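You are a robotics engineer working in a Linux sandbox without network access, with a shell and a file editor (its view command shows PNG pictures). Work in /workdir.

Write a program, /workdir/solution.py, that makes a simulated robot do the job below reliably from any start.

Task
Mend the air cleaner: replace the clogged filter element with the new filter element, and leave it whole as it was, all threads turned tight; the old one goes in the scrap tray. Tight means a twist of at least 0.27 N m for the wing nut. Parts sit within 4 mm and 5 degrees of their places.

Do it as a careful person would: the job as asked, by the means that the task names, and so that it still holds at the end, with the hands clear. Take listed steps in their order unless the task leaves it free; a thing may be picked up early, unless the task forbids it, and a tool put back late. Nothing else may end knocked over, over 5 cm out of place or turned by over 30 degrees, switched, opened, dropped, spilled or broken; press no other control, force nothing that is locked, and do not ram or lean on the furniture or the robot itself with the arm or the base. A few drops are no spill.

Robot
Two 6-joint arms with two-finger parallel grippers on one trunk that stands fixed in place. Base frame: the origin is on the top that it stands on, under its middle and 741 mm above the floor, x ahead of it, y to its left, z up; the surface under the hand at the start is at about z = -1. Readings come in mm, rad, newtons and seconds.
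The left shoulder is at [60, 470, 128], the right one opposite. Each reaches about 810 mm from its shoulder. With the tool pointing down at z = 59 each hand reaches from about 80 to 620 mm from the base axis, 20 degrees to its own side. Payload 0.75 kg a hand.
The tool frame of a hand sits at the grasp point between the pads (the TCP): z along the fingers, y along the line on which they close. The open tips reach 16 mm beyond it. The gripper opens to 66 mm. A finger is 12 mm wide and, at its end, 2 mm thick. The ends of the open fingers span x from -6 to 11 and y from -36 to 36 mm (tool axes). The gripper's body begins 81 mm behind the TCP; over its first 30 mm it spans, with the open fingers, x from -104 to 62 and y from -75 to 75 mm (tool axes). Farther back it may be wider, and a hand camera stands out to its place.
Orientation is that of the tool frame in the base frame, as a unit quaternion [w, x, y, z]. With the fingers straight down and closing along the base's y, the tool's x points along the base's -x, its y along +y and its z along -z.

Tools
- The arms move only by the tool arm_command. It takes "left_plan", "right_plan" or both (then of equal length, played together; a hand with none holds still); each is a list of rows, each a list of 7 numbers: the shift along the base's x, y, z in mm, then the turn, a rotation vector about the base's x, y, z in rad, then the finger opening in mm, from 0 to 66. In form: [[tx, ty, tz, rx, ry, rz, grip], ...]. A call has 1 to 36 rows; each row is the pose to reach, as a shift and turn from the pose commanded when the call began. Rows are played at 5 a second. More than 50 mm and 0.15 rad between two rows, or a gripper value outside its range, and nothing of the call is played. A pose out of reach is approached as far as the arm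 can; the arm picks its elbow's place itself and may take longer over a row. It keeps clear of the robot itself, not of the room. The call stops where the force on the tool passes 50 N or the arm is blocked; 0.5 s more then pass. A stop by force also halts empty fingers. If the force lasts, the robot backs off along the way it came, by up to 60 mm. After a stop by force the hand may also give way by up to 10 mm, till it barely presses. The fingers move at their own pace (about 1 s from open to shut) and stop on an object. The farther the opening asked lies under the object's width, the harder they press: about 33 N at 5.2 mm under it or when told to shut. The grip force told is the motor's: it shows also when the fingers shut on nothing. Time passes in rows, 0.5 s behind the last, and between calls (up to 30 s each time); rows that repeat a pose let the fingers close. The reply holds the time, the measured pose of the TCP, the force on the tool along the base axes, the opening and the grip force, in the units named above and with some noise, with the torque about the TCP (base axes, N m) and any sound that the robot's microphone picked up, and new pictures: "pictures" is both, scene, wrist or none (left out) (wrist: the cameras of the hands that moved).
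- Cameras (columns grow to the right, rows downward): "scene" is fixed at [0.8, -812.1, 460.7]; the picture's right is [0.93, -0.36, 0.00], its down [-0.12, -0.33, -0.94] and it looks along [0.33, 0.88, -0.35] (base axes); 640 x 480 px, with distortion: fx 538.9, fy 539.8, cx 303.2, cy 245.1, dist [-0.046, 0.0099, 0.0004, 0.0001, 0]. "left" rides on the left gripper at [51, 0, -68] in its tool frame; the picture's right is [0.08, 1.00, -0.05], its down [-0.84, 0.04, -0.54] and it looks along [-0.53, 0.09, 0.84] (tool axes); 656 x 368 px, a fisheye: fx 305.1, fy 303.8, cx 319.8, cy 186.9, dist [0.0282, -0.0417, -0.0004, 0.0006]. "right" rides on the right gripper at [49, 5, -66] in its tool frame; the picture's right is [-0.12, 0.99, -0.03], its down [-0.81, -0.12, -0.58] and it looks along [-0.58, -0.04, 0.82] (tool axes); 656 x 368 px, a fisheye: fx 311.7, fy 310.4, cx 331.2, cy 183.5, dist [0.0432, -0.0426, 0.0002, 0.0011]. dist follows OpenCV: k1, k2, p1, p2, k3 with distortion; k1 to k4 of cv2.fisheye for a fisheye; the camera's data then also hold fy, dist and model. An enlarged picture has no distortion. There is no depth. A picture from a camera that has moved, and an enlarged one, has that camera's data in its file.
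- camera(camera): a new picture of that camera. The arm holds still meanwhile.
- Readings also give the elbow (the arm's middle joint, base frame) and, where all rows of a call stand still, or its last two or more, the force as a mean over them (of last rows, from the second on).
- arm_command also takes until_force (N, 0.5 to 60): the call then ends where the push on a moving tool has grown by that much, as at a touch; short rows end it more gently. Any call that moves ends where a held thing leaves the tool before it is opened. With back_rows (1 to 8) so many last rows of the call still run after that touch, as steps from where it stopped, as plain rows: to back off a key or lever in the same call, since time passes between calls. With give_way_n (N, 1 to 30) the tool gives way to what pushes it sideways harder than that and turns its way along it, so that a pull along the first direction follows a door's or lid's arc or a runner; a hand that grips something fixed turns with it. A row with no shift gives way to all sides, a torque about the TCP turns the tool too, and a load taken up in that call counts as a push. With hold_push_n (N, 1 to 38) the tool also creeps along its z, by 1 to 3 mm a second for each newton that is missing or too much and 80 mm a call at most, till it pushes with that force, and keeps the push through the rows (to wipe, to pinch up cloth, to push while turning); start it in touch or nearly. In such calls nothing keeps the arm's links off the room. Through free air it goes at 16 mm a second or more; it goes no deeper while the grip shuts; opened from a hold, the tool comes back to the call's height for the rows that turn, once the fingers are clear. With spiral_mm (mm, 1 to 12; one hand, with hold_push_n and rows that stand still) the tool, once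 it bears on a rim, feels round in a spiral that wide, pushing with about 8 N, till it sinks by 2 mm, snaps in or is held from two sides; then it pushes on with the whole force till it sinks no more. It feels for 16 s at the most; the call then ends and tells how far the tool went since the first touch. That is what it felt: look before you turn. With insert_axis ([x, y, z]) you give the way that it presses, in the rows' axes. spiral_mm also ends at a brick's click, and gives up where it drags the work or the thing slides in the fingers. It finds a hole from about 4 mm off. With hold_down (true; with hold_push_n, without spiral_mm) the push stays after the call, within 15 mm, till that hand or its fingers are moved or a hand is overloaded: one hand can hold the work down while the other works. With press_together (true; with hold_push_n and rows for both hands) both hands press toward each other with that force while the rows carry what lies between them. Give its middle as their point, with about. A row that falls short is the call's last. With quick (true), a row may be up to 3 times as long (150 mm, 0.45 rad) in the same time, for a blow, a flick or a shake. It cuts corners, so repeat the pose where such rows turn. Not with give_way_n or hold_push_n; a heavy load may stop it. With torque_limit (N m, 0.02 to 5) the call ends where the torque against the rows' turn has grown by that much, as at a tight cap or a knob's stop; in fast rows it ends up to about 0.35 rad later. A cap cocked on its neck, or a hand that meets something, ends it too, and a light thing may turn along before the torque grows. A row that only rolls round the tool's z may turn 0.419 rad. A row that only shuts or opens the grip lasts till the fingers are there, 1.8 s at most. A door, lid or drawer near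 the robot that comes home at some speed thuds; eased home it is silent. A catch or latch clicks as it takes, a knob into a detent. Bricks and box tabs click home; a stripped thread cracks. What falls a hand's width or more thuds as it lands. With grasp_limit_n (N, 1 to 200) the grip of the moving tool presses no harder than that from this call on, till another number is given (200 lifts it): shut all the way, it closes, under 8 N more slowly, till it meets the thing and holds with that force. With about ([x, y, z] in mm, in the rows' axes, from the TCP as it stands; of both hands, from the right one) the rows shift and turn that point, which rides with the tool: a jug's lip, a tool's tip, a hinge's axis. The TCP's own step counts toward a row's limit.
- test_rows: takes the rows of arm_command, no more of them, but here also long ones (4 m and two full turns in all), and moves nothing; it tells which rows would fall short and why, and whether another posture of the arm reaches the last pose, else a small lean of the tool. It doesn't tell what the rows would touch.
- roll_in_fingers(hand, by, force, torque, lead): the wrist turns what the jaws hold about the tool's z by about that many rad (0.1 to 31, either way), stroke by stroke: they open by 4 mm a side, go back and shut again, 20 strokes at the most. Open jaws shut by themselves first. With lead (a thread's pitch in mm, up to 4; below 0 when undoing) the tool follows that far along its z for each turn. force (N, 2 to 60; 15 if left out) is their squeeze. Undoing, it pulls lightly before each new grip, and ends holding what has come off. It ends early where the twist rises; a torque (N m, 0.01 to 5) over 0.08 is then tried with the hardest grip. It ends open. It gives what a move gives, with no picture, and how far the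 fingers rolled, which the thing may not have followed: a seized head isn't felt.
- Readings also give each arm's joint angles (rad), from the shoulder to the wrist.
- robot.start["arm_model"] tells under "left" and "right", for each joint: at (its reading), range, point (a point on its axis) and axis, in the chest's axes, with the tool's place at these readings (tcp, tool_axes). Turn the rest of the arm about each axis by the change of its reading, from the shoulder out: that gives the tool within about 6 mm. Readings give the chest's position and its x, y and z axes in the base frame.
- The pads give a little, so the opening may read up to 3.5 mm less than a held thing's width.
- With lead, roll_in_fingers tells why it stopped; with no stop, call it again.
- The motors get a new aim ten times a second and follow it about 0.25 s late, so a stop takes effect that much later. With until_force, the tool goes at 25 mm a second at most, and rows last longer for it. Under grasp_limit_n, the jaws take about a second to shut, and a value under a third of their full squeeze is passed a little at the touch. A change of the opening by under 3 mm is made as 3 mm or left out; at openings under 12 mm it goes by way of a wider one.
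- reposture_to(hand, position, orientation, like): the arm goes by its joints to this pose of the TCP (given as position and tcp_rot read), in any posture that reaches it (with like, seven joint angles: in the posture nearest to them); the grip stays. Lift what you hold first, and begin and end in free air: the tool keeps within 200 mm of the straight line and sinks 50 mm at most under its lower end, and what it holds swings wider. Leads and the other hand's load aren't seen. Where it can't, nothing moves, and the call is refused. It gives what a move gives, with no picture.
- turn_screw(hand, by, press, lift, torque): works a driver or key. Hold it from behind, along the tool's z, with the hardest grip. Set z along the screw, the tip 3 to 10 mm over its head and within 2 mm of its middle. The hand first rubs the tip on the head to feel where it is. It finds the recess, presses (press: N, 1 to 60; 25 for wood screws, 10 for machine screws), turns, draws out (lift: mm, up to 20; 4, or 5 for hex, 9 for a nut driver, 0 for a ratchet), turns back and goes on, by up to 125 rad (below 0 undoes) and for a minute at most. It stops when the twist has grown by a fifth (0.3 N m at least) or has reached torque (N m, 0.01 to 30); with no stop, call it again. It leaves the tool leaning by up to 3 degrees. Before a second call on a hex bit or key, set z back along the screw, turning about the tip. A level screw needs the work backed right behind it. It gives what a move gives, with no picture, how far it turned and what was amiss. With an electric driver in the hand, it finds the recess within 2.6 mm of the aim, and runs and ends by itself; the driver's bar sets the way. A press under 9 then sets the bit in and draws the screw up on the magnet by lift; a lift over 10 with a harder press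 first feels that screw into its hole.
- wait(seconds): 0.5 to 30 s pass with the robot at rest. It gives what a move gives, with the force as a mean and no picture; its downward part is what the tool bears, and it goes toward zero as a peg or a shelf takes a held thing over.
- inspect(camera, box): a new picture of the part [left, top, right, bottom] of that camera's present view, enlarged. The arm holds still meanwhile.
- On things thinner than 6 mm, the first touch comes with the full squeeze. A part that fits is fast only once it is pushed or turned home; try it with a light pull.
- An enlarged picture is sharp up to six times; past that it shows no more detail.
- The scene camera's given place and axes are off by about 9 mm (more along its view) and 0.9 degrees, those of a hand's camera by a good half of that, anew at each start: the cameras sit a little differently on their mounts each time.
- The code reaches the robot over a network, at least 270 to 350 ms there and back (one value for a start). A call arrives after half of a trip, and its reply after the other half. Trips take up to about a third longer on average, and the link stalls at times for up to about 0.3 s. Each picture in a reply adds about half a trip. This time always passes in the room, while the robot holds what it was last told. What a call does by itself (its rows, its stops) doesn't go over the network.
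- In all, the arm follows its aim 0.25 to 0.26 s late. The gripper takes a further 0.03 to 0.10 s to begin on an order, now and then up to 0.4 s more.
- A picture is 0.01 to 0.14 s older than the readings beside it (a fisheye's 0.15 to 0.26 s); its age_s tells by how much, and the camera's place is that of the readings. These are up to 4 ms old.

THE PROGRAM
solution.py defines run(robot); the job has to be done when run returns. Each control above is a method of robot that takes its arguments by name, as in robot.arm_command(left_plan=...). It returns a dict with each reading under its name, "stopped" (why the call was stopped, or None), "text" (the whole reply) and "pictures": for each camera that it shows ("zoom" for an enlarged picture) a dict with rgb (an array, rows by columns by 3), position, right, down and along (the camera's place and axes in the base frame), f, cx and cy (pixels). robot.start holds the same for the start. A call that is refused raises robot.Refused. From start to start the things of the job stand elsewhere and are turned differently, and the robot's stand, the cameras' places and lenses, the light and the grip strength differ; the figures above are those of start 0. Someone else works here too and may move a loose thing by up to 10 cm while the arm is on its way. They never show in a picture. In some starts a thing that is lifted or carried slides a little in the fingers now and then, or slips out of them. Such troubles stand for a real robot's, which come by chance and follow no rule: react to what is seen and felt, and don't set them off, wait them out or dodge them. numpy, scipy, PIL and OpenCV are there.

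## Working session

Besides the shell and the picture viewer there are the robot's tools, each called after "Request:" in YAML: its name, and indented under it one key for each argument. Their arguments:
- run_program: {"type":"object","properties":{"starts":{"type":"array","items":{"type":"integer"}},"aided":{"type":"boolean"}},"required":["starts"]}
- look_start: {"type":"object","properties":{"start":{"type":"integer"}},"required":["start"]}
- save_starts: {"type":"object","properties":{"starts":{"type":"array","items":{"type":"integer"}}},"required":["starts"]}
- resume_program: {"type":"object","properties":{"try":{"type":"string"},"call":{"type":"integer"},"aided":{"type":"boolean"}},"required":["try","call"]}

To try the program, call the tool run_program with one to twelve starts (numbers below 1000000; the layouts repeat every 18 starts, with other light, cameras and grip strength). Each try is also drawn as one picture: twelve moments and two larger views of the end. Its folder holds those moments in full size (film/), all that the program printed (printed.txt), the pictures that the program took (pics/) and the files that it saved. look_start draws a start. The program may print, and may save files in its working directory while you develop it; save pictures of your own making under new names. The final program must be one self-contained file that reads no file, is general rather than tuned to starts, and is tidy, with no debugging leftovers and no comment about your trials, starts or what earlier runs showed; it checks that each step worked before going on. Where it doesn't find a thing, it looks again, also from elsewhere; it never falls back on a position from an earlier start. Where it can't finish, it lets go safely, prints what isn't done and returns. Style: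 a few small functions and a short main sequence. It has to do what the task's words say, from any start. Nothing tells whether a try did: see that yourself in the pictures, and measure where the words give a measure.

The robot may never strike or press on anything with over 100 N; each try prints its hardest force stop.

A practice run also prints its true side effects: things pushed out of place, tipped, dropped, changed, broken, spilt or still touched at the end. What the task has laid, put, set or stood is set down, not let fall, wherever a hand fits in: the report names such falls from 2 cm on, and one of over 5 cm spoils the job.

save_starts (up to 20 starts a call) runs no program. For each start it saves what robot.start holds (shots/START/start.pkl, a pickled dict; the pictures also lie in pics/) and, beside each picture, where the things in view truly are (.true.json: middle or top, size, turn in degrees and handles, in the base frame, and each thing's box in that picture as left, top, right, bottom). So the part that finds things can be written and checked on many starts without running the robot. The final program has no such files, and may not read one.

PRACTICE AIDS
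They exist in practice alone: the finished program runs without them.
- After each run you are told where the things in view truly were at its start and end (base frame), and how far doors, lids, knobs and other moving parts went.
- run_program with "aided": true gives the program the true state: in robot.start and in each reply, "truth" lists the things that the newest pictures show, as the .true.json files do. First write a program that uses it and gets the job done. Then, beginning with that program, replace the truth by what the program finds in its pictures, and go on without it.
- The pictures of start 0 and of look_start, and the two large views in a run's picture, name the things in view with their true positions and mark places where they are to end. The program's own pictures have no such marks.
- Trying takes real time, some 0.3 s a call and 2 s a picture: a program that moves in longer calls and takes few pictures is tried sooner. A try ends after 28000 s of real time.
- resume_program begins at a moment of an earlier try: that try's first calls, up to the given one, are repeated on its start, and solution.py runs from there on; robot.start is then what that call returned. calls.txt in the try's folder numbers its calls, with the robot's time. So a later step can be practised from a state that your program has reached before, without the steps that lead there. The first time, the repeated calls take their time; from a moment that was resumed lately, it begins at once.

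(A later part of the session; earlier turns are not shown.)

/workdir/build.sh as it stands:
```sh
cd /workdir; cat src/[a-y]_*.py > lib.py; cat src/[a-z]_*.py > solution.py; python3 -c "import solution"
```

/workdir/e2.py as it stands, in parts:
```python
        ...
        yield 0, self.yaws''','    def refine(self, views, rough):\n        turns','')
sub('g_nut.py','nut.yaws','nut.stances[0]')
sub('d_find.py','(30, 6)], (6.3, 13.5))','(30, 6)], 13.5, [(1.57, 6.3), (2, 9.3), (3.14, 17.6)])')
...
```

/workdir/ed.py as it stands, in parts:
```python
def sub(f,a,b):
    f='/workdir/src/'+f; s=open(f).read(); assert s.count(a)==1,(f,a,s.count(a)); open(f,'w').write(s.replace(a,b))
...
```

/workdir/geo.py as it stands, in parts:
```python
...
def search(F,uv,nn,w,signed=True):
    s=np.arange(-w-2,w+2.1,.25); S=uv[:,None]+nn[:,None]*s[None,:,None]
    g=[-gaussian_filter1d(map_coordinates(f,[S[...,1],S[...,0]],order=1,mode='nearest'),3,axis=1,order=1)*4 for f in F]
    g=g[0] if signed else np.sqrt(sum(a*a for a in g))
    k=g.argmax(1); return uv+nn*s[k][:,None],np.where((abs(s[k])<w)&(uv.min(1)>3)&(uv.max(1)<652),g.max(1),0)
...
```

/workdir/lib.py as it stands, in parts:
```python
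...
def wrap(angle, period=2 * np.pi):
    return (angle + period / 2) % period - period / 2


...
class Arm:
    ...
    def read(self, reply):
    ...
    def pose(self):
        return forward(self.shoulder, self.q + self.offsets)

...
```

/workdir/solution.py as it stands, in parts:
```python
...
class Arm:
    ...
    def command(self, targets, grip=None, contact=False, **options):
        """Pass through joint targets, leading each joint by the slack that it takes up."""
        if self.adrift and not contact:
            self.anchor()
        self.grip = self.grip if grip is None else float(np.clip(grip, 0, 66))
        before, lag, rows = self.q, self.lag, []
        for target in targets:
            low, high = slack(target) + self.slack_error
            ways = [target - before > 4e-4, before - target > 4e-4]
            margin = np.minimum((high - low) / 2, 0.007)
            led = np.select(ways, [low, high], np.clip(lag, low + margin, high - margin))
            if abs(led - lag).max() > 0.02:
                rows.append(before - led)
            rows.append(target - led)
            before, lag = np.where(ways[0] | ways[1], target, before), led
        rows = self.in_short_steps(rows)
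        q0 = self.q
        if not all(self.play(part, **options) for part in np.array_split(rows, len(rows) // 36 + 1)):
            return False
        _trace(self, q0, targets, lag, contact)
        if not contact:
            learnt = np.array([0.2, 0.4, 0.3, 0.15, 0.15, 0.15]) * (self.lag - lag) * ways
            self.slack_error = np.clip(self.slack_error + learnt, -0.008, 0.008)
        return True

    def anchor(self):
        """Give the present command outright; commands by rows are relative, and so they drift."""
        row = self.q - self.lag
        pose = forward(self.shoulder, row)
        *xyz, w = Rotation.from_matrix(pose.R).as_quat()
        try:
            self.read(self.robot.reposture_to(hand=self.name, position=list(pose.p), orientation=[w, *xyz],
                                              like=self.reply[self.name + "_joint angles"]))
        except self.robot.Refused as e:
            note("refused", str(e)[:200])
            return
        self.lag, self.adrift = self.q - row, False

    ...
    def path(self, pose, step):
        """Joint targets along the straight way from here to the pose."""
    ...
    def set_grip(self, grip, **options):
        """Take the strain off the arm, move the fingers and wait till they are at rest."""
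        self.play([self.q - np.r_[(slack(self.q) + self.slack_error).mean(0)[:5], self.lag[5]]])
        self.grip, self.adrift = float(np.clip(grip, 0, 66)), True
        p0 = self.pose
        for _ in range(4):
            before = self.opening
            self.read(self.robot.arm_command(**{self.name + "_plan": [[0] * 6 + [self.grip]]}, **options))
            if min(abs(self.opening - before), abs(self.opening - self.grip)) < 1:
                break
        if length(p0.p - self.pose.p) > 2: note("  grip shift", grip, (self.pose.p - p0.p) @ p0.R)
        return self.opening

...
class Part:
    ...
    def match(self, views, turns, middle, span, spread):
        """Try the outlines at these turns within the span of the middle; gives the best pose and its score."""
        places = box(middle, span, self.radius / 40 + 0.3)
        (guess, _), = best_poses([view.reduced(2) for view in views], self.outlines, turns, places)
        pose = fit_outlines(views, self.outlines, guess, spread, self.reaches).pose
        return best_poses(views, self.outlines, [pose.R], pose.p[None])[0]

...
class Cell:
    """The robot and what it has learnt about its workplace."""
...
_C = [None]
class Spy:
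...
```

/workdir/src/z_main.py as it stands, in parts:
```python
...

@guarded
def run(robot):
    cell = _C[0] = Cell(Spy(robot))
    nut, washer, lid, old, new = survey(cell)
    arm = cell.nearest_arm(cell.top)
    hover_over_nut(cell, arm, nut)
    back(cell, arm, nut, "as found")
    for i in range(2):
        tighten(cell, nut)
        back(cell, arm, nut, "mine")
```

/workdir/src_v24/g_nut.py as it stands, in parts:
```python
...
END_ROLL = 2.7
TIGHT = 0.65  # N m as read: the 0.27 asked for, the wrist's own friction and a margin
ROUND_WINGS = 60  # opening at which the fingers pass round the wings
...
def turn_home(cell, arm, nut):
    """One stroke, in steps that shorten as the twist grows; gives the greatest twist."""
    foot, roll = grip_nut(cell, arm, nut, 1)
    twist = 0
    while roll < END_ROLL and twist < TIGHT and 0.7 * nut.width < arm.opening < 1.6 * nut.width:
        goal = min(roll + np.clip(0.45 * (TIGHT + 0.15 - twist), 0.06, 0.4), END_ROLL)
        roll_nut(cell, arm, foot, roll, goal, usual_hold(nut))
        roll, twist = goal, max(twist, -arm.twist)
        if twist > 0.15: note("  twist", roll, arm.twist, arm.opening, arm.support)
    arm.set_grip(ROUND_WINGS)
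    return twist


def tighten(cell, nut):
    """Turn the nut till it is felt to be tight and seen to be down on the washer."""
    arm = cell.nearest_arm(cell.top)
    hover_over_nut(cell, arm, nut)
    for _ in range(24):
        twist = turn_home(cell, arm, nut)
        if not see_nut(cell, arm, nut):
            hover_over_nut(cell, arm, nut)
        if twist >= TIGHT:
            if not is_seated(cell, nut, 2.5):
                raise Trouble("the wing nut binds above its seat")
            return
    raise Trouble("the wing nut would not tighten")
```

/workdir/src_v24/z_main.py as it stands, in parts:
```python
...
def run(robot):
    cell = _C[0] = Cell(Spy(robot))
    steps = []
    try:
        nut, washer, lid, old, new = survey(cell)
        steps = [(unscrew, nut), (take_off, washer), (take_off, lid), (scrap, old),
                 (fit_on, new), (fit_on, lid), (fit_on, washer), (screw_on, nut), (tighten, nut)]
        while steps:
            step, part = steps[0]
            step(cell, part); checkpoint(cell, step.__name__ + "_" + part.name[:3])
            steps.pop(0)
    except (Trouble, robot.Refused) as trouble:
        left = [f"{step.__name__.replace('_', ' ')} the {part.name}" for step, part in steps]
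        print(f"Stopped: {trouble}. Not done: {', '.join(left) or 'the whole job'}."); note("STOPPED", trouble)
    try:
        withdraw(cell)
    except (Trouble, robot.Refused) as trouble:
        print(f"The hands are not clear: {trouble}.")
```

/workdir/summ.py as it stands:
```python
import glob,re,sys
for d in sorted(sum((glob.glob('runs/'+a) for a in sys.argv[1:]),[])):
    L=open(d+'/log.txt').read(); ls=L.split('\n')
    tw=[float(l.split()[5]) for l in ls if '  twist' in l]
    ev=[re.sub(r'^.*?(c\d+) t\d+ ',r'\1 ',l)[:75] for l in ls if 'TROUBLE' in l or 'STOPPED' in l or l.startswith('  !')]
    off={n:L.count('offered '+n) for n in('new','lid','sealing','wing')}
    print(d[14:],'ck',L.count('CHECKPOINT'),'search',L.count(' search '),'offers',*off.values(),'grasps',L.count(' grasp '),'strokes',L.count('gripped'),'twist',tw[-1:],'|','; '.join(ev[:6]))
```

Request:
run_program:
  starts: [44,46,39,37]
  aided: true

```text
start 44: the program ran to its end; ended at 327 s after 215 calls; force stops 0; side effects: the hand isn't clear of ac washer; picture: runs/025_start44/film.png
truly, at the start (base frame, mm): new filter element middle [294.0, -240.0, 17.0], turned -176.0 degrees; air cleaner lid middle [318.0, 5.0, 120.0], turned -97.0 degrees; sealing washer middle [318.0, 5.0, 137.0], turned -97.0 degrees; wing nut middle [318.0, 5.0, 152.0], turned -97.0 degrees; clogged filter element middle [318.0, 5.0, 93.0], turned -97.0 degrees; scrap top [337.0, 314.0, 1.0], turned -103.0 degrees; scrap tray middle [337.0, 314.0, 14.0], turned -103.0 degrees; air cleaner leaflet middle [616.0, -151.0, 138.0], turned -98.0 degrees
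truly, at the end (base frame, mm): new filter element middle [294.0, -240.0, 17.0], turned -176.0 degrees; air cleaner lid middle [318.0, 6.0, 120.0], turned -97.0 degrees; sealing washer middle [318.0, 5.0, 137.0], turned -92.0 degrees; wing nut middle [318.0, 5.0, 152.0], turned 76.0 degrees; clogged filter element middle [318.0, 5.0, 93.0], turned -97.0 degrees; scrap top [337.0, 314.0, 1.0], turned -103.0 degrees; air cleaner leaflet middle [616.0, -151.0, 138.0], turned -98.0 degrees; scrap tray middle [337.0, 314.0, 14.0], turned -103.0 degrees

start 46: the program ran to its end; ended at 446 s after 283 calls; force stops 0; side effects: the hand isn't clear of ac washer; ac nut was turned back after it was tightened; picture: runs/025_start46/film.png
truly, at the start (base frame, mm): new filter element middle [227.0, -280.0, 19.0], turned -167.0 degrees; air cleaner lid middle [277.0, -77.0, 125.0], turned -83.0 degrees; sealing washer middle [277.0, -77.0, 143.0], turned -83.0 degrees; wing nut middle [277.0, -77.0, 159.0], turned 31.0 degrees; clogged filter element middle [277.0, -77.0, 97.0], turned -83.0 degrees; scrap top [214.0, 250.0, 2.0], turned -84.0 degrees; air cleaner leaflet middle [535.0, -262.0, 131.0], turned -87.0 degrees; scrap tray middle [214.0, 250.0, 14.0], turned -84.0 degrees
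truly, at the end (base frame, mm): new filter element middle [227.0, -280.0, 19.0], turned -167.0 degrees; air cleaner lid middle [277.0, -77.0, 125.0], turned -82.0 degrees; sealing washer middle [277.0, -77.0, 143.0], turned -86.0 degrees; wing nut middle [277.0, -77.0, 158.0], turned -146.0 degrees; clogged filter element middle [277.0, -77.0, 97.0], turned -82.0 degrees; scrap top [214.0, 250.0, 2.0], turned -84.0 degrees; air cleaner leaflet middle [535.0, -262.0, 131.0], turned -87.0 degrees; scrap tray middle [214.0, 250.0, 14.0], turned -84.0 degrees

start 39: the program ran to its end; ended at 314 s after 216 calls; force stops 0; side effects: the hand isn't clear of ac washer; picture: runs/025_start39/film.png
truly, at the start (base frame, mm): new filter element middle [259.0, -286.0, 19.0], turned 173.0 degrees; air cleaner lid middle [382.0, 19.0, 125.0], turned -84.0 degrees; sealing washer middle [382.0, 19.0, 143.0], turned -84.0 degrees; wing nut middle [382.0, 19.0, 157.0], turned -84.0 degrees; clogged filter element middle [382.0, 19.0, 97.0], turned -84.0 degrees; scrap top [322.0, 362.0, 2.0], turned -77.0 degrees; scrap tray middle [322.0, 362.0, 13.0], turned -77.0 degrees
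truly, at the end (base frame, mm): new filter element middle [259.0, -286.0, 19.0], turned 173.0 degrees; air cleaner lid middle [382.0, 19.0, 125.0], turned -84.0 degrees; sealing washer middle [382.0, 19.0, 143.0], turned -83.0 degrees; wing nut middle [382.0, 19.0, 158.0], turned 102.0 degrees; clogged filter element middle [382.0, 19.0, 97.0], turned -84.0 degrees; scrap top [322.0, 362.0, 2.0], turned -77.0 degrees; scrap tray middle [322.0, 362.0, 13.0], turned -77.0 degrees; air cleaner leaflet middle [625.0, -265.0, 123.0], turned -77.0 degrees

start 37: the program ran to its end; ended at 412 s after 243 calls; force stops 0; side effects: ac nut was turned back after it was tightened; picture: runs/025_start37/film.png
truly, at the start (base frame, mm): new filter element middle [400.0, -213.0, 18.0], turned 64.0 degrees; air cleaner lid middle [371.0, -53.0, 117.0], turned -89.0 degrees; sealing washer middle [371.0, -53.0, 134.0], turned -89.0 degrees; wing nut middle [371.0, -53.0, 148.0], turned -89.0 degrees; clogged filter element middle [371.0, -53.0, 91.0], turned -89.0 degrees; scrap top [343.0, 283.0, 2.0], turned -88.0 degrees; scrap tray middle [343.0, 283.0, 13.0], turned -88.0 degrees; air cleaner leaflet middle [641.0, -190.0, 141.0], turned -91.0 degrees
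truly, at the end (base frame, mm): new filter element middle [400.0, -213.0, 18.0], turned 64.0 degrees; air cleaner lid middle [372.0, -52.0, 117.0], turned -89.0 degrees; sealing washer middle [372.0, -52.0, 134.0], turned -87.0 degrees; wing nut middle [371.0, -53.0, 149.0], turned 175.0 degrees; clogged filter element middle [371.0, -53.0, 91.0], turned -89.0 degrees; scrap top [343.0, 283.0, 2.0], turned -88.0 degrees; air cleaner leaflet middle [641.0, -190.0, 141.0], turned -91.0 degrees; scrap tray middle [343.0, 283.0, 13.0], turned -88.0 degrees
```

```bash
cd /workdir && cp src/z_main.py main_back.py; cp main_full.py src/z_main.py; ./build.sh; cat > tw2.py <<'E'
import glob,re,sys
for d in sorted(sum((glob.glob('runs/'+a) for a in sys.argv[1:]),[])):
    out=[]
    for l in open(d+'/log.txt').read().split('CHECKPOINT cal')[-1].split('\n'):
        if '  twist' in l: out.append('%d'%(-100*float(l.split()[5])))
        if ' gripped' in l: out.append('|')
        if 'BACK' in l: out.append('\n   '+l[l.index('BACK'):]+'\n  ')
        m=re.search(r'truth wing.* yaw (\S+)',l)
        if m: out.append('Y%.0f'%float(m[1]))
    print(d[14:],' '.join(out))
E
python3 tw2.py '025_*'
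```

```text
37 Y-89 | 
   BACK as found 16 23 24 24 17 15 16 21 26 19 27 19 11 4 5 5 5 3 4 10 8 1 4 0 free 0.04
   Y175 Y175 Y175 | 17 25 16 15 Y-79 | 18 21 129 Y-89 | 
   BACK mine 25 26 24 19 13 13 19 23 30 29 19 14 8 2 9 9 1 4 1 5 7 3 4 6 free 0.06
   Y175 Y175 Y175 | 27 21 15 Y-77 | 21 31 76 Y-89 | 
   BACK mine 22 24 20 19 16 7 21 22 24 23 16 7 5 0 1 5 5 3 7 0 8 6 11 7 free 0.07
   Y175
39 Y-84 | 
   BACK as found 25 18 25 19 16 10 8 5 10 10 9 8 9 13 9 10 7 9 3 9 10 12 5 5 free 0.06
   Y103 Y103 | 31 34 28 23 135 Y-84 | 
   BACK mine 25 29 28 22 13 9 13 8 5 4 8 12 10 6 6 8 7 8 9 5 10 6 12 6 free 0.07
   Y102 Y102 | 16 8 7 8 8 2 4 5 9 17 33 35 24 53 108 Y-84 | 
   BACK mine 27 29 23 21 18 13 11 11 7 9 11 11 11 6 6 1 6 5 7 5 5 8 6 6 free 0.04
   Y102
44 Y-97 | 
   BACK as found 32 30 22 22 21 12 23 33 29 24 13 7 5 5 2 5 3 5 8 5 8 8 6 3 free 0.06
   Y64 Y64 Y64 | 26 23 15 41 152 Y-97 | 
   BACK mine 31 29 27 21 15 11 17 29 28 22 21 10 5 2 5 6 4 3 8 4 4 2 2 3 free 0.02
   Y65 Y65 Y65 | 19 28 15 47 121 Y-97 | 
   BACK mine 25 24 25 23 20 10 13 35 10 3 3 4 4 6 4 2 4 5 4 6 6 7 7 4 free 0.05
   Y76
46 Y31 | 
   BACK as found 3 5 8 4 6 5 6 4 3 8 5 9 3 6 2 8 3 4 7 10 8 4 9 4 free 0.02
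   Y-145 Y-145 | Y-93 | Y87 | 22 36 34 Y-83 | 31 47 160 Y-83 | 
   BACK mine 26 28 38 27 14 12 5 2 2 3 5 6 4 5 3 3 4 6 4 4 7 5 5 8 free 0.03
   Y-147 Y-147 | 21 33 34 Y-83 | 28 43 206 Y-83 | 
   BACK mine 36 36 32 26 17 10 8 9 6 10 5 7 5 4 5 3 6 6 4 4 4 10 7 3 free 0.02
   Y-146
```

```bash
cd /workdir; cat > e5.py <<'E'
from ed import *
sub('g_nut.py','TIGHT = 0.65  # N m as read: the 0.27 asked for, the wrist\'s own friction and a margin','TIGHT = 0.9  # N m as read; well over the 0.27 asked for, since the reading includes friction')
sub('g_nut.py','np.clip(0.45 * (TIGHT + 0.15 - twist), 0.06, 0.4)','(0.35 if twist < 0.16 else 0.06)')
sub('g_nut.py','in steps that shorten as the twist grows','in short steps once the nut bears')
E
python3 e5.py; cat > final.py <<'E'
import glob,re
s=''.join(open(f).read() for f in sorted(glob.glob('/workdir/src/*.py')) if 'y_debug' not in f)
out=[]
for l in s.split('\n'):
    t=l.strip()
    if re.match(r'(note|_trace|truth|checkpoint)\(',t) or re.match(r'if .*: note\(',t) or t in('q0 = self.q','p0 = self.pose','@guarded') or t.endswith('# DBG'): continue
    l=re.sub(r'; (note|truth|checkpoint)\(.*$','',l)
    out.append(l)
s='\n'.join(out)
s=s.replace('cell = _C[0] = Cell(Spy(robot))','cell = Cell(robot)').replace('Refused as e:','Refused:')
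s=re.sub(r'except Trouble as trouble:(?=\n\s+(free_hands|if arm.load))','except Trouble:',s)
s=re.sub(r'\n+(# -{20,})',r'\n\n\n\1',s)
open('/workdir/solution.py','w').write(s)
assert not re.search(r'note\(|truth|checkpoint|_trace|Spy|_C\[',s)
print(len(s.split('\n')),'lines; longest',max(map(len,s.split('\n'))))
E
python3 final.py && python3 -c "import solution" && cp solution.py final_v1.py
python3 - <<'E'
import sys; sys.path.insert(0,'/workdir')
from ed import *
sub('z_main.py','''        while steps:
''','''        steps.append((tighten, nut))  # DBG
        while steps:
''')
E
./build.sh
```

```text
1485 lines; longest 119
```

Request:
run_program:
  starts: [47,48,50,51,52,53,54,55,57,59,63,67]
  aided: true

```text
start 47: the program ran to its end; ended at 1450 s after 828 calls; force stops 0; side effects: none; picture: runs/026_start47/film.png
truly, at the start (base frame, mm): new filter element middle [235.0, -315.0, 13.0], turned 39.0 degrees; air cleaner lid middle [313.0, 20.0, 121.0], turned -95.0 degrees; sealing washer middle [313.0, 20.0, 140.0], turned -95.0 degrees; wing nut middle [313.0, 20.0, 155.0], turned -95.0 degrees; clogged filter element middle [313.0, 20.0, 93.0], turned -95.0 degrees; scrap top [327.0, 346.0, -5.0], turned -84.0 degrees; air cleaner leaflet middle [571.0, -217.0, 124.0], turned -94.0 degrees; scrap tray middle [327.0, 346.0, 6.0], turned -84.0 degrees
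truly, at the end (base frame, mm): new filter element middle [314.0, 20.0, 93.0], turned 100.0 degrees; air cleaner lid middle [313.0, 19.0, 121.0], turned -76.0 degrees; sealing washer middle [313.0, 20.0, 140.0], turned -95.0 degrees; wing nut middle [313.0, 20.0, 155.0], turned -101.0 degrees; clogged filter element middle [331.0, 349.0, 16.0], turned -57.0 degrees; scrap top [327.0, 346.0, -5.0], turned -84.0 degrees; scrap tray middle [327.0, 346.0, 6.0], turned -84.0 degrees

start 48: the program ran to its end; ended at 1306 s after 746 calls; force stops 0; side effects: none; picture: runs/026_start48/film.png
truly, at the start (base frame, mm): new filter element middle [324.0, -290.0, 17.0], turned 177.0 degrees; air cleaner lid middle [296.0, -101.0, 115.0], turned -97.0 degrees; sealing washer middle [296.0, -101.0, 132.0], turned -97.0 degrees; wing nut middle [296.0, -101.0, 146.0], turned -97.0 degrees; clogged filter element middle [296.0, -101.0, 89.0], turned -97.0 degrees; scrap top [314.0, 219.0, 1.0], turned -102.0 degrees; air cleaner leaflet middle [519.0, -423.0, 127.0], turned -109.0 degrees; scrap tray middle [314.0, 219.0, 12.0], turned -102.0 degrees
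truly, at the end (base frame, mm): new filter element middle [296.0, -101.0, 89.0], turned -132.0 degrees; air cleaner lid middle [297.0, -100.0, 115.0], turned -97.0 degrees; sealing washer middle [296.0, -100.0, 132.0], turned -96.0 degrees; wing nut middle [296.0, -101.0, 146.0], turned -130.0 degrees; clogged filter element middle [319.0, 218.0, 21.0], turned -36.0 degrees; scrap top [314.0, 219.0, 1.0], turned -102.0 degrees; scrap tray middle [314.0, 219.0, 12.0], turned -102.0 degrees; air cleaner leaflet middle [519.0, -423.0, 127.0], turned -109.0 degrees

start 50: the program ran to its end; ended at 1361 s after 780 calls; force stops 0; side effects: none; picture: runs/026_start50/film.png
truly, at the start (base frame, mm): new filter element middle [333.0, -396.0, 17.0], turned -103.0 degrees; air cleaner lid middle [384.0, -79.0, 130.0], turned -90.0 degrees; sealing washer middle [384.0, -79.0, 149.0], turned -90.0 degrees; wing nut middle [384.0, -79.0, 165.0], turned -90.0 degrees; clogged filter element middle [384.0, -79.0, 101.0], turned -90.0 degrees; scrap top [363.0, 249.0, -1.0], turned -83.0 degrees; scrap tray middle [363.0, 249.0, 10.0], turned -83.0 degrees; air cleaner leaflet middle [654.0, -264.0, 118.0], turned -111.0 degrees
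truly, at the end (base frame, mm): new filter element middle [385.0, -79.0, 101.0], turned -77.0 degrees; air cleaner lid middle [385.0, -79.0, 130.0], turned 180.0 degrees; sealing washer middle [384.0, -78.0, 149.0], turned -122.0 degrees; wing nut middle [384.0, -79.0, 165.0], turned -40.0 degrees; clogged filter element middle [371.0, 252.0, 21.0], turned -40.0 degrees; scrap top [363.0, 249.0, -1.0], turned -83.0 degrees; scrap tray middle [363.0, 249.0, 10.0], turned -83.0 degrees

start 51: the program ran to its end; ended at 1516 s after 847 calls; force stops 0; side effects: none; picture: runs/026_start51/film.png
truly, at the start (base frame, mm): new filter element middle [136.0, -234.0, 16.0], turned 109.0 degrees; air cleaner lid middle [255.0, -48.0, 124.0], turned -87.0 degrees; sealing washer middle [255.0, -48.0, 142.0], turned -87.0 degrees; wing nut middle [255.0, -48.0, 157.0], turned -87.0 degrees; clogged filter element middle [255.0, -48.0, 96.0], turned -87.0 degrees; scrap top [229.0, 266.0, -1.0], turned -100.0 degrees; scrap tray middle [229.0, 266.0, 11.0], turned -100.0 degrees; air cleaner leaflet middle [488.0, -353.0, 132.0], turned -93.0 degrees
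truly, at the end (base frame, mm): new filter element middle [257.0, -47.0, 96.0], turned 29.0 degrees; air cleaner lid middle [256.0, -47.0, 124.0], turned -72.0 degrees; sealing washer middle [256.0, -48.0, 142.0], turned -82.0 degrees; wing nut middle [255.0, -48.0, 157.0], turned -96.0 degrees; clogged filter element middle [236.0, 267.0, 20.0], turned -6.0 degrees; scrap top [229.0, 266.0, -1.0], turned -100.0 degrees; scrap tray middle [229.0, 266.0, 11.0], turned -100.0 degrees; air cleaner leaflet middle [488.0, -353.0, 132.0], turned -93.0 degrees

start 52: the program ran to its end; ended at 1263 s after 745 calls; force stops 0; side effects: none; picture: runs/026_start52/film.png
truly, at the start (base frame, mm): new filter element middle [215.0, -268.0, 19.0], turned -7.0 degrees; air cleaner lid middle [313.0, -126.0, 131.0], turned -101.0 degrees; sealing washer middle [313.0, -126.0, 150.0], turned -101.0 degrees; wing nut middle [313.0, -126.0, 166.0], turned -101.0 degrees; clogged filter element middle [313.0, -126.0, 102.0], turned -101.0 degrees; scrap top [359.0, 216.0, 1.0], turned -113.0 degrees; air cleaner leaflet middle [537.0, -349.0, 123.0], turned -113.0 degrees; scrap tray middle [359.0, 216.0, 13.0], turned -113.0 degrees
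truly, at the end (base frame, mm): new filter element middle [312.0, -125.0, 102.0], turned -47.0 degrees; air cleaner lid middle [312.0, -125.0, 131.0], turned -100.0 degrees; sealing washer middle [313.0, -125.0, 150.0], turned -31.0 degrees; wing nut middle [313.0, -126.0, 166.0], turned -6.0 degrees; clogged filter element middle [365.0, 219.0, 23.0], turned -50.0 degrees; scrap top [359.0, 216.0, 1.0], turned -113.0 degrees; scrap tray middle [359.0, 216.0, 13.0], turned -113.0 degrees; air cleaner leaflet middle [537.0, -349.0, 123.0], turned -113.0 degrees

start 53: the program ran to its end; ended at 1321 s after 756 calls; force stops 0; side effects: none; picture: runs/026_start53/film.png
truly, at the start (base frame, mm): new filter element middle [138.0, -307.0, 13.0], turned 85.0 degrees; air cleaner lid middle [328.0, -98.0, 126.0], turned -99.0 degrees; sealing washer middle [328.0, -98.0, 145.0], turned -99.0 degrees; wing nut middle [328.0, -98.0, 163.0], turned 144.0 degrees; clogged filter element middle [328.0, -98.0, 97.0], turned -99.0 degrees; scrap top [354.0, 252.0, -5.0], turned -101.0 degrees; air cleaner leaflet middle [501.0, -402.0, 114.0], turned -106.0 degrees; scrap tray middle [354.0, 252.0, 7.0], turned -101.0 degrees
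truly, at the end (base frame, mm): new filter element middle [327.0, -96.0, 97.0], turned 115.0 degrees; air cleaner lid middle [327.0, -97.0, 126.0], turned -109.0 degrees; sealing washer middle [327.0, -98.0, 145.0], turned -98.0 degrees; wing nut middle [328.0, -98.0, 161.0], turned -29.0 degrees; clogged filter element middle [360.0, 254.0, 17.0], turned -49.0 degrees; scrap top [354.0, 251.0, -5.0], turned -101.0 degrees; air cleaner leaflet middle [501.0, -402.0, 114.0], turned -106.0 degrees; scrap tray middle [354.0, 251.0, 7.0], turned -101.0 degrees

start 54: the program ran to its end; ended at 1195 s after 697 calls; force stops 0; side effects: none; picture: runs/026_start54/film.png
truly, at the start (base frame, mm): new filter element middle [195.0, -300.0, 18.0], turned 165.0 degrees; air cleaner lid middle [359.0, -46.0, 116.0], turned -101.0 degrees; sealing washer middle [359.0, -46.0, 133.0], turned -101.0 degrees; wing nut middle [359.0, -46.0, 146.0], turned -101.0 degrees; clogged filter element middle [359.0, -46.0, 91.0], turned -101.0 degrees; scrap top [385.0, 304.0, 3.0], turned -114.0 degrees; air cleaner leaflet middle [596.0, -249.0, 133.0], turned -103.0 degrees; scrap tray middle [385.0, 304.0, 16.0], turned -114.0 degrees
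truly, at the end (base frame, mm): new filter element middle [359.0, -44.0, 91.0], turned -173.0 degrees; air cleaner lid middle [359.0, -47.0, 116.0], turned -173.0 degrees; sealing washer middle [359.0, -46.0, 133.0], turned -101.0 degrees; wing nut middle [359.0, -46.0, 146.0], turned -122.0 degrees; clogged filter element middle [391.0, 304.0, 23.0], turned 6.0 degrees; scrap top [385.0, 304.0, 3.0], turned -114.0 degrees; scrap tray middle [385.0, 304.0, 16.0], turned -114.0 degrees

start 55: the program ran to its end; ended at 1431 s after 822 calls; force stops 0; side effects: none; picture: runs/026_start55/film.png
truly, at the start (base frame, mm): new filter element middle [400.0, -213.0, 18.0], turned 64.0 degrees; air cleaner lid middle [371.0, -53.0, 117.0], turned -89.0 degrees; sealing washer middle [371.0, -53.0, 134.0], turned -89.0 degrees; wing nut middle [371.0, -53.0, 148.0], turned -89.0 degrees; clogged filter element middle [371.0, -53.0, 91.0], turned -89.0 degrees; scrap top [343.0, 283.0, 2.0], turned -88.0 degrees; scrap tray middle [343.0, 283.0, 13.0], turned -88.0 degrees; air cleaner leaflet middle [641.0, -190.0, 141.0], turned -91.0 degrees
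truly, at the end (base frame, mm): new filter element middle [373.0, -52.0, 91.0], turned 81.0 degrees; air cleaner lid middle [372.0, -53.0, 117.0], turned 0.0 degrees; sealing washer middle [372.0, -53.0, 134.0], turned -71.0 degrees; wing nut middle [371.0, -53.0, 148.0], turned 11.0 degrees; clogged filter element middle [347.0, 288.0, 22.0], turned -33.0 degrees; scrap top [343.0, 283.0, 2.0], turned -88.0 degrees; scrap tray middle [343.0, 283.0, 13.0], turned -88.0 degrees

start 57: the program ran to its end; ended at 1353 s after 791 calls; force stops 0; side effects: none; picture: runs/026_start57/film.png
truly, at the start (base frame, mm): new filter element middle [259.0, -286.0, 19.0], turned 173.0 degrees; air cleaner lid middle [382.0, 19.0, 125.0], turned -84.0 degrees; sealing washer middle [382.0, 19.0, 143.0], turned -84.0 degrees; wing nut middle [382.0, 19.0, 157.0], turned -84.0 degrees; clogged filter element middle [382.0, 19.0, 97.0], turned -84.0 degrees; scrap top [322.0, 361.0, 2.0], turned -77.0 degrees; scrap tray middle [322.0, 361.0, 13.0], turned -77.0 degrees
truly, at the end (base frame, mm): new filter element middle [383.0, 19.0, 97.0], turned -97.0 degrees; air cleaner lid middle [383.0, 20.0, 125.0], turned -93.0 degrees; sealing washer middle [383.0, 20.0, 143.0], turned -83.0 degrees; wing nut middle [382.0, 19.0, 157.0], turned 45.0 degrees; clogged filter element middle [329.0, 364.0, 23.0], turned 5.0 degrees; scrap top [322.0, 361.0, 2.0], turned -77.0 degrees; scrap tray middle [322.0, 361.0, 14.0], turned -77.0 degrees

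start 59: the program ran to its end; ended at 1185 s after 683 calls; force stops 0; side effects: none; picture: runs/026_start59/film.png
truly, at the start (base frame, mm): new filter element middle [361.0, -309.0, 15.0], turned -83.0 degrees; air cleaner lid middle [399.0, 26.0, 120.0], turned -94.0 degrees; sealing washer middle [399.0, 26.0, 138.0], turned -94.0 degrees; wing nut middle [399.0, 26.0, 153.0], turned -112.0 degrees; clogged filter element middle [399.0, 26.0, 92.0], turned -94.0 degrees; scrap top [387.0, 379.0, -2.0], turned -90.0 degrees; scrap tray middle [387.0, 379.0, 11.0], turned -90.0 degrees; air cleaner leaflet middle [641.0, -74.0, 125.0], turned -84.0 degrees
truly, at the end (base frame, mm): new filter element middle [400.0, 27.0, 92.0], turned -23.0 degrees; air cleaner lid middle [400.0, 26.0, 120.0], turned -94.0 degrees; sealing washer middle [400.0, 26.0, 138.0], turned -9.0 degrees; wing nut middle [399.0, 26.0, 152.0], turned -43.0 degrees; clogged filter element middle [392.0, 376.0, 19.0], turned -134.0 degrees; scrap top [387.0, 379.0, -2.0], turned -90.0 degrees; scrap tray middle [387.0, 379.0, 11.0], turned -90.0 degrees

start 63: the program ran to its end; ended at 1318 s after 742 calls; force stops 0; side effects: none; picture: runs/026_start63/film.png
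truly, at the start (base frame, mm): new filter element middle [359.0, -443.0, 22.0], turned -131.0 degrees; air cleaner lid middle [359.0, 12.0, 134.0], turned -78.0 degrees; sealing washer middle [359.0, 12.0, 153.0], turned -78.0 degrees; wing nut middle [359.0, 12.0, 169.0], turned -78.0 degrees; clogged filter element middle [359.0, 12.0, 105.0], turned -78.0 degrees; scrap top [274.0, 328.0, 4.0], turned -81.0 degrees; scrap tray middle [274.0, 328.0, 16.0], turned -81.0 degrees
truly, at the end (base frame, mm): new filter element middle [360.0, 13.0, 105.0], turned -52.0 degrees; air cleaner lid middle [359.0, 11.0, 134.0], turned -79.0 degrees; sealing washer middle [360.0, 12.0, 153.0], turned -83.0 degrees; wing nut middle [359.0, 12.0, 169.0], turned -34.0 degrees; clogged filter element middle [281.0, 328.0, 26.0], turned -18.0 degrees; scrap top [274.0, 328.0, 4.0], turned -81.0 degrees; scrap tray middle [274.0, 328.0, 16.0], turned -81.0 degrees

start 67: the program ran to its end; ended at 1278 s after 732 calls; force stops 0; side effects: none; picture: runs/026_start67/film.png
truly, at the start (base frame, mm): new filter element middle [291.0, 293.0, 13.0], turned -26.0 degrees; air cleaner lid middle [271.0, -45.0, 123.0], turned -101.0 degrees; sealing washer middle [271.0, -45.0, 142.0], turned -101.0 degrees; wing nut middle [271.0, -45.0, 158.0], turned -101.0 degrees; clogged filter element middle [271.0, -45.0, 94.0], turned -101.0 degrees; scrap top [155.0, -241.0, -6.0], turned -94.0 degrees; scrap tray middle [155.0, -241.0, 6.0], turned -94.0 degrees; air cleaner leaflet middle [500.0, -346.0, 129.0], turned -100.0 degrees
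truly, at the end (base frame, mm): new filter element middle [271.0, -45.0, 94.0], turned -78.0 degrees; air cleaner lid middle [271.0, -44.0, 123.0], turned -91.0 degrees; sealing washer middle [271.0, -45.0, 142.0], turned -97.0 degrees; wing nut middle [271.0, -45.0, 158.0], turned -130.0 degrees; clogged filter element middle [160.0, -241.0, 16.0], turned -98.0 degrees; scrap top [155.0, -240.0, -6.0], turned -94.0 degrees; scrap tray middle [155.0, -240.0, 6.0], turned -94.0 degrees; air cleaner leaflet middle [500.0, -346.0, 129.0], turned -100.0 degrees
```

```bash
cd /workdir; cp -r src src_v26; python3 summ.py '026_*' | cut -c1-200; python3 - <<'E'
import glob,re
for d in sorted(glob.glob('/workdir/runs/026_*')):
    out=[]
    for seg in open(d+'/log.txt').read().split('CHECKPOINT screw_on')[-1].split('CHECKPOINT')[:2]:
        tw=[int(-100*float(l.split()[5])) for l in seg.split('\n') if '  twist' in l]
        y=re.findall(r'truth wing.* yaw (\S+)',seg)
        out.append(f'{tw[-4:]} Y{y[-1]}')
    print(d[-2:],*out)
E
```

```text
47 ck 11 search 1 offers 1 1 1 1 grasps 8 strokes 29 twist [-0.93] | c418 TROUBLE the lid is no longer where it was
48 ck 11 search 0 offers 1 1 1 1 grasps 7 strokes 23 twist [-1.04] | 
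50 ck 11 search 1 offers 1 1 1 1 grasps 8 strokes 22 twist [-0.94] | c239 stopped in row 3 (right hand): the held thing left the tool; the comma; c239 TROUBLE the sealing washer slipped out of the fin
51 ck 11 search 0 offers 1 1 3 1 grasps 9 strokes 25 twist [-1.17] | c316 stopped in row 8 (left hand): the held thing left the tool; the comman; c316 TROUBLE the clogged element slipped out of the fi
52 ck 11 search 0 offers 1 1 2 1 grasps 7 strokes 22 twist [-1.09] | 
53 ck 11 search 0 offers 1 1 1 1 grasps 7 strokes 23 twist [-0.98] | 
54 ck 11 search 0 offers 1 1 1 1 grasps 7 strokes 21 twist [-1.04] | 
55 ck 11 search 0 offers 1 1 1 1 grasps 7 strokes 27 twist [-1.05] | c797 ["right hand out of reach, approached as far as the arm can: row 1 (ro
57 ck 11 search 1 offers 1 1 1 2 grasps 8 strokes 22 twist [-0.94] | c339 TROUBLE the new element is no longer where it was
59 ck 11 search 0 offers 1 1 1 1 grasps 7 strokes 18 twist [-1.08] | 
63 ck 11 search 1 offers 1 1 1 1 grasps 7 strokes 20 twist [-1.04] | 
67 ck 11 search 0 offers 1 1 1 1 grasps 7 strokes 20 twist [-1.08] | c705 ["right hand out of reach, approached as far as the arm can: row 1 (ro; c725 ["right hand out of reach, approached as far as t
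47 [56, 77, 85, 91] Y-98.0 [18, 45, 72, 93] Y-101.0
48 [82, 33, 76, 99] Y-128.0 [40, 60, 73, 104] Y-130.0
50 [76, 65, 70, 102] Y-38.0 [28, 76, 75, 94] Y-40.0
51 [78, 5, 69, 96] Y-66.0 [73, 73, 83, 117] Y-96.0
52 [51, 51, 35, 96] Y-5.0 [18, 34, 67, 109] Y-6.0
53 [63, 73, 73, 96] Y-13.0 [54, 66, 72, 98] Y-29.0
54 [63, 75, 77, 90] Y-115.0 [59, 69, 80, 104] Y-122.0
55 [40, 45, 41, 93] Y15.0 [12, 32, 65, 105] Y11.0
57 [71, 76, 70, 102] Y46.0 [30, 45, 57, 94] Y45.0
59 [73, 75, 83, 95] Y-38.0 [31, 28, 66, 108] Y-43.0
63 [24, 77, 83, 94] Y-32.0 [16, 104] Y-34.0
67 [23, 52, 56, 97] Y-127.0 [66, 65, 78, 108] Y-130.0
```

```bash
cd /workdir; python3 - <<'E'
import glob,re
for s in (51,53,54,47,48,59):
    out=[]
    for l in open(f'/workdir/runs/026_start{s}/log.txt').read().split('CHECKPOINT screw_on')[-1].split('\n'):
        if '  twist' in l: out.append('%d'%(-100*float(l.split()[5])))
        if ' gripped' in l: out.append('|')
        m=re.search(r'truth wing.* yaw (\S+)',l)
        if m: out.append('Y%.0f'%float(m[1]))
    t=' '.join(out); i=re.search(r'\| \d',t).start(); print(s,t[i-12:])
E
grep -h "out of reach" runs/026_start67/log.txt | head -1; grep -B3 -A2 "c705" runs/026_start67/log.txt | cut -c1-110;  sed -n '703,708p' runs/026_start67/calls.txt
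```

```text
51  Y-90 | Y91 | 16 38 8 38 38 33 32 28 22 25 27 43 55 56 9 37 17 76 74 78 Y-54 | 28 24 21 33 67 78 5 69 96 Y-66 Y-66 | 28 12 24 24 40 57 48 54 36 42 59 69 73 73 83 117 Y-96
53 Y-100 | Y79 | 27 17 39 32 34 28 25 12 17 17 14 39 30 43 50 60 65 63 73 73 96 Y-13 Y-13 | 22 22 19 28 60 31 39 54 66 72 98 Y-29
54  Y-99 | Y81 | 32 Y-92 | 28 27 21 30 27 31 55 38 63 75 77 90 Y-115 Y-115 | 24 21 20 28 59 69 80 104 Y-122
47 Y145 | Y-35 | 30 28 9 10 20 18 5 25 56 77 85 91 Y-98 Y-98 | 28 25 22 18 45 72 93 Y-101
48  Y-97 | Y82 | 20 26 31 40 27 41 11 Y-92 | 41 35 36 31 8 32 9 18 21 40 69 9 82 33 76 99 Y-128 Y-128 Y-128 | 37 35 32 40 60 73 104 Y-130 Y-130
59 Y-33 | Y148 | 15 9 5 4 16 34 28 40 44 41 41 Y-17 | 36 37 31 27 35 55 59 70 73 75 83 95 Y-38 Y-38 | 40 37 30 31 28 66 108 Y-43
  ! c705 t1241 ["right hand out of reach, approached as far as the arm can: row 1 (row 1: the arm can't take that pose from this posture; short b
#175 c701 t1235   twist 0.74 -0.52 14.6 10.5
#176 c702 t1236   twist 0.8 -0.56 15.0 4.8
#177 c703 t1237   twist 0.86 -0.97 15.0 -0.8
  ! c705 t1241 ["right hand out of reach, approached as far as the arm can: row 1 (row 1: the arm can't take t
#178 c706 t1241 nut 0.59 [-0.02  0.08 -0.46] 52.0
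   truth wing nut [271.0, -45.0, 158.0] yaw -127.0 tilt 0 [147.0, 168.0]
703 1237.2 s arm_command
704 1238.3 s arm_command
705 1240.8 s arm_command
706 1241.1 s inspect
707 1242.6 s reposture_to
708 1245.1 s arm_command
```

```bash
cd /workdir && cat > e6.py <<'E'
from ed import *
sub('g_nut.py','TIGHT = 0.9 ','TIGHT = 1.05 ')
sub('g_nut.py','till it is felt to be tight and seen to be down on the washer','till it is felt to be tight, and seen to be down on the washer and to turn no more')
sub('g_nut.py','''        twist = turn_home(cell, arm, nut)
''','''        before = nut.pose.yaw
        twist = turn_home(cell, arm, nut)
''')
sub('g_nut.py','        if twist >= TIGHT:','        if twist >= TIGHT and abs(wrap(nut.pose.yaw - before, np.pi)) < 0.1:')
sub('z_main.py','        steps.append((tighten, nut))  # DBG\n','')
E
python3 e6.py; cp src/z_main.py main_full.py; for s in 50 51; do ./lg.sh 026_start$s "slipped" 900 | sed '/CHECKPOINT/q' | grep -v "hint\|viewpoint\|lowered\|hover" | sed 's/ yaw [-0-9.]*//' | cut -c1-140 | head -24; done; ./lg.sh 026_start51 "CHECKPOINT fit_on_lid" 900 | sed '/CHECKPOINT fit_on_sea/q' | grep "held\|offered" | sed 's/ yaw [-0-9.]*//; s/sealing washer//' | cut -c1-140
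```

```text
c239 TROUBLE the sealing washer slipped out of the fingers T[357.0, -531.0, 0.0] tilt 0 [-5.0, 5.0]
c247 measured sealing washer 0.75 [345.26 -535.43 -4.88] [1.07 -1.14 -1.1] 2.6 T[357.0, -531.0, 0.0] tilt 0 [-5.0, 5.0]
CHECKPOINT take_off_sea call 247

c316 TROUBLE the clogged element slipped out of the fingers T[255.0, -48.0, 96.0] tilt 0 [74.0, 117.0]
c324 measured clogged element 0.88 [254.97 -50.43 75.53] [0.28 -0.54 0.69] 0.36 T[255.0, -48.0, 96.0] tilt 0 [74.0, 117.0]
c324 grasp clogged element left lean 0.0 cost 0.45 [-1.27 0.55 1.15 0.04 1.43 1.22]
c336 held clogged element 0.62 15.9 [2.22 55.64 43.71] [-0.65 -0.07 5.12 1.39 0.32 0.] T[256.0, -49.0, 190.0] tilt 0 [168.0, 211.0]
c340 tray now [229.18 266.12 25.4] T[229.0, 266.0, 11.0] tilt 0 [-5.0, 27.0]
c343 held clogged element 0.87 15.9 [2.79 55.54 45.57] [0.57 -0.11 1.86 -0.83 -0.58 -0.01] T[233.0, 272.0, 77.0] tilt 1 [54.0, 99.0]
c371 measured clogged element 0.88 [234.24 265.64 -1.44] [0.24 -1.32 5.16] 0.39 T[236.0, 267.0, 20.0] tilt 0 [-1.0, 42.0]
c374 tray now [228.87 263.08 25.4] T[229.0, 266.0, 11.0] tilt 0 [-5.0, 27.0]
CHECKPOINT scrap_clo call 374
c510 held  0.5 25.9 [4.25 -0.03 17.38] [-0. -0.03 -1. 0. -0. 0.] T[254.0, -344.0, 26.0] tilt 0 [22.0, 31.0]
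c515 held  0.56 25.9 [4.25 0.05 17.98] [0. 0.08 0.6 -0. 0. -0.] T[254.0, -49.0, 172.0] tilt 3 [167.0, 178.0]
c521 held  0.54 25.9 [4.25 0.06 17.83] [0. 0.01 -0.15 0. -0. 0.] T[257.0, -45.0, 158.0] tilt 2 [153.0, 163.0]
c521 offered  [1.42 1.8 15.42] 0.34
c529 held  0.55 25.7 [4.25 0.04 17.76] [0. -0.02 -0.07 0. -0. 0.] T[256.0, -46.0, 157.0] tilt 2 [152.0, 162.0]
c529 offered  [0.74 1.27 14.76] 0.64
c542 held  0.66 25.7 [4.25 -0.06 17.09] [-0. -0.1 -0.67 -0. 0. -0.] T[255.0, -48.0, 142.0] tilt 0 [138.0, 147.0]
c542 offered  [0.42 -1.04 0.56] 0.3
```

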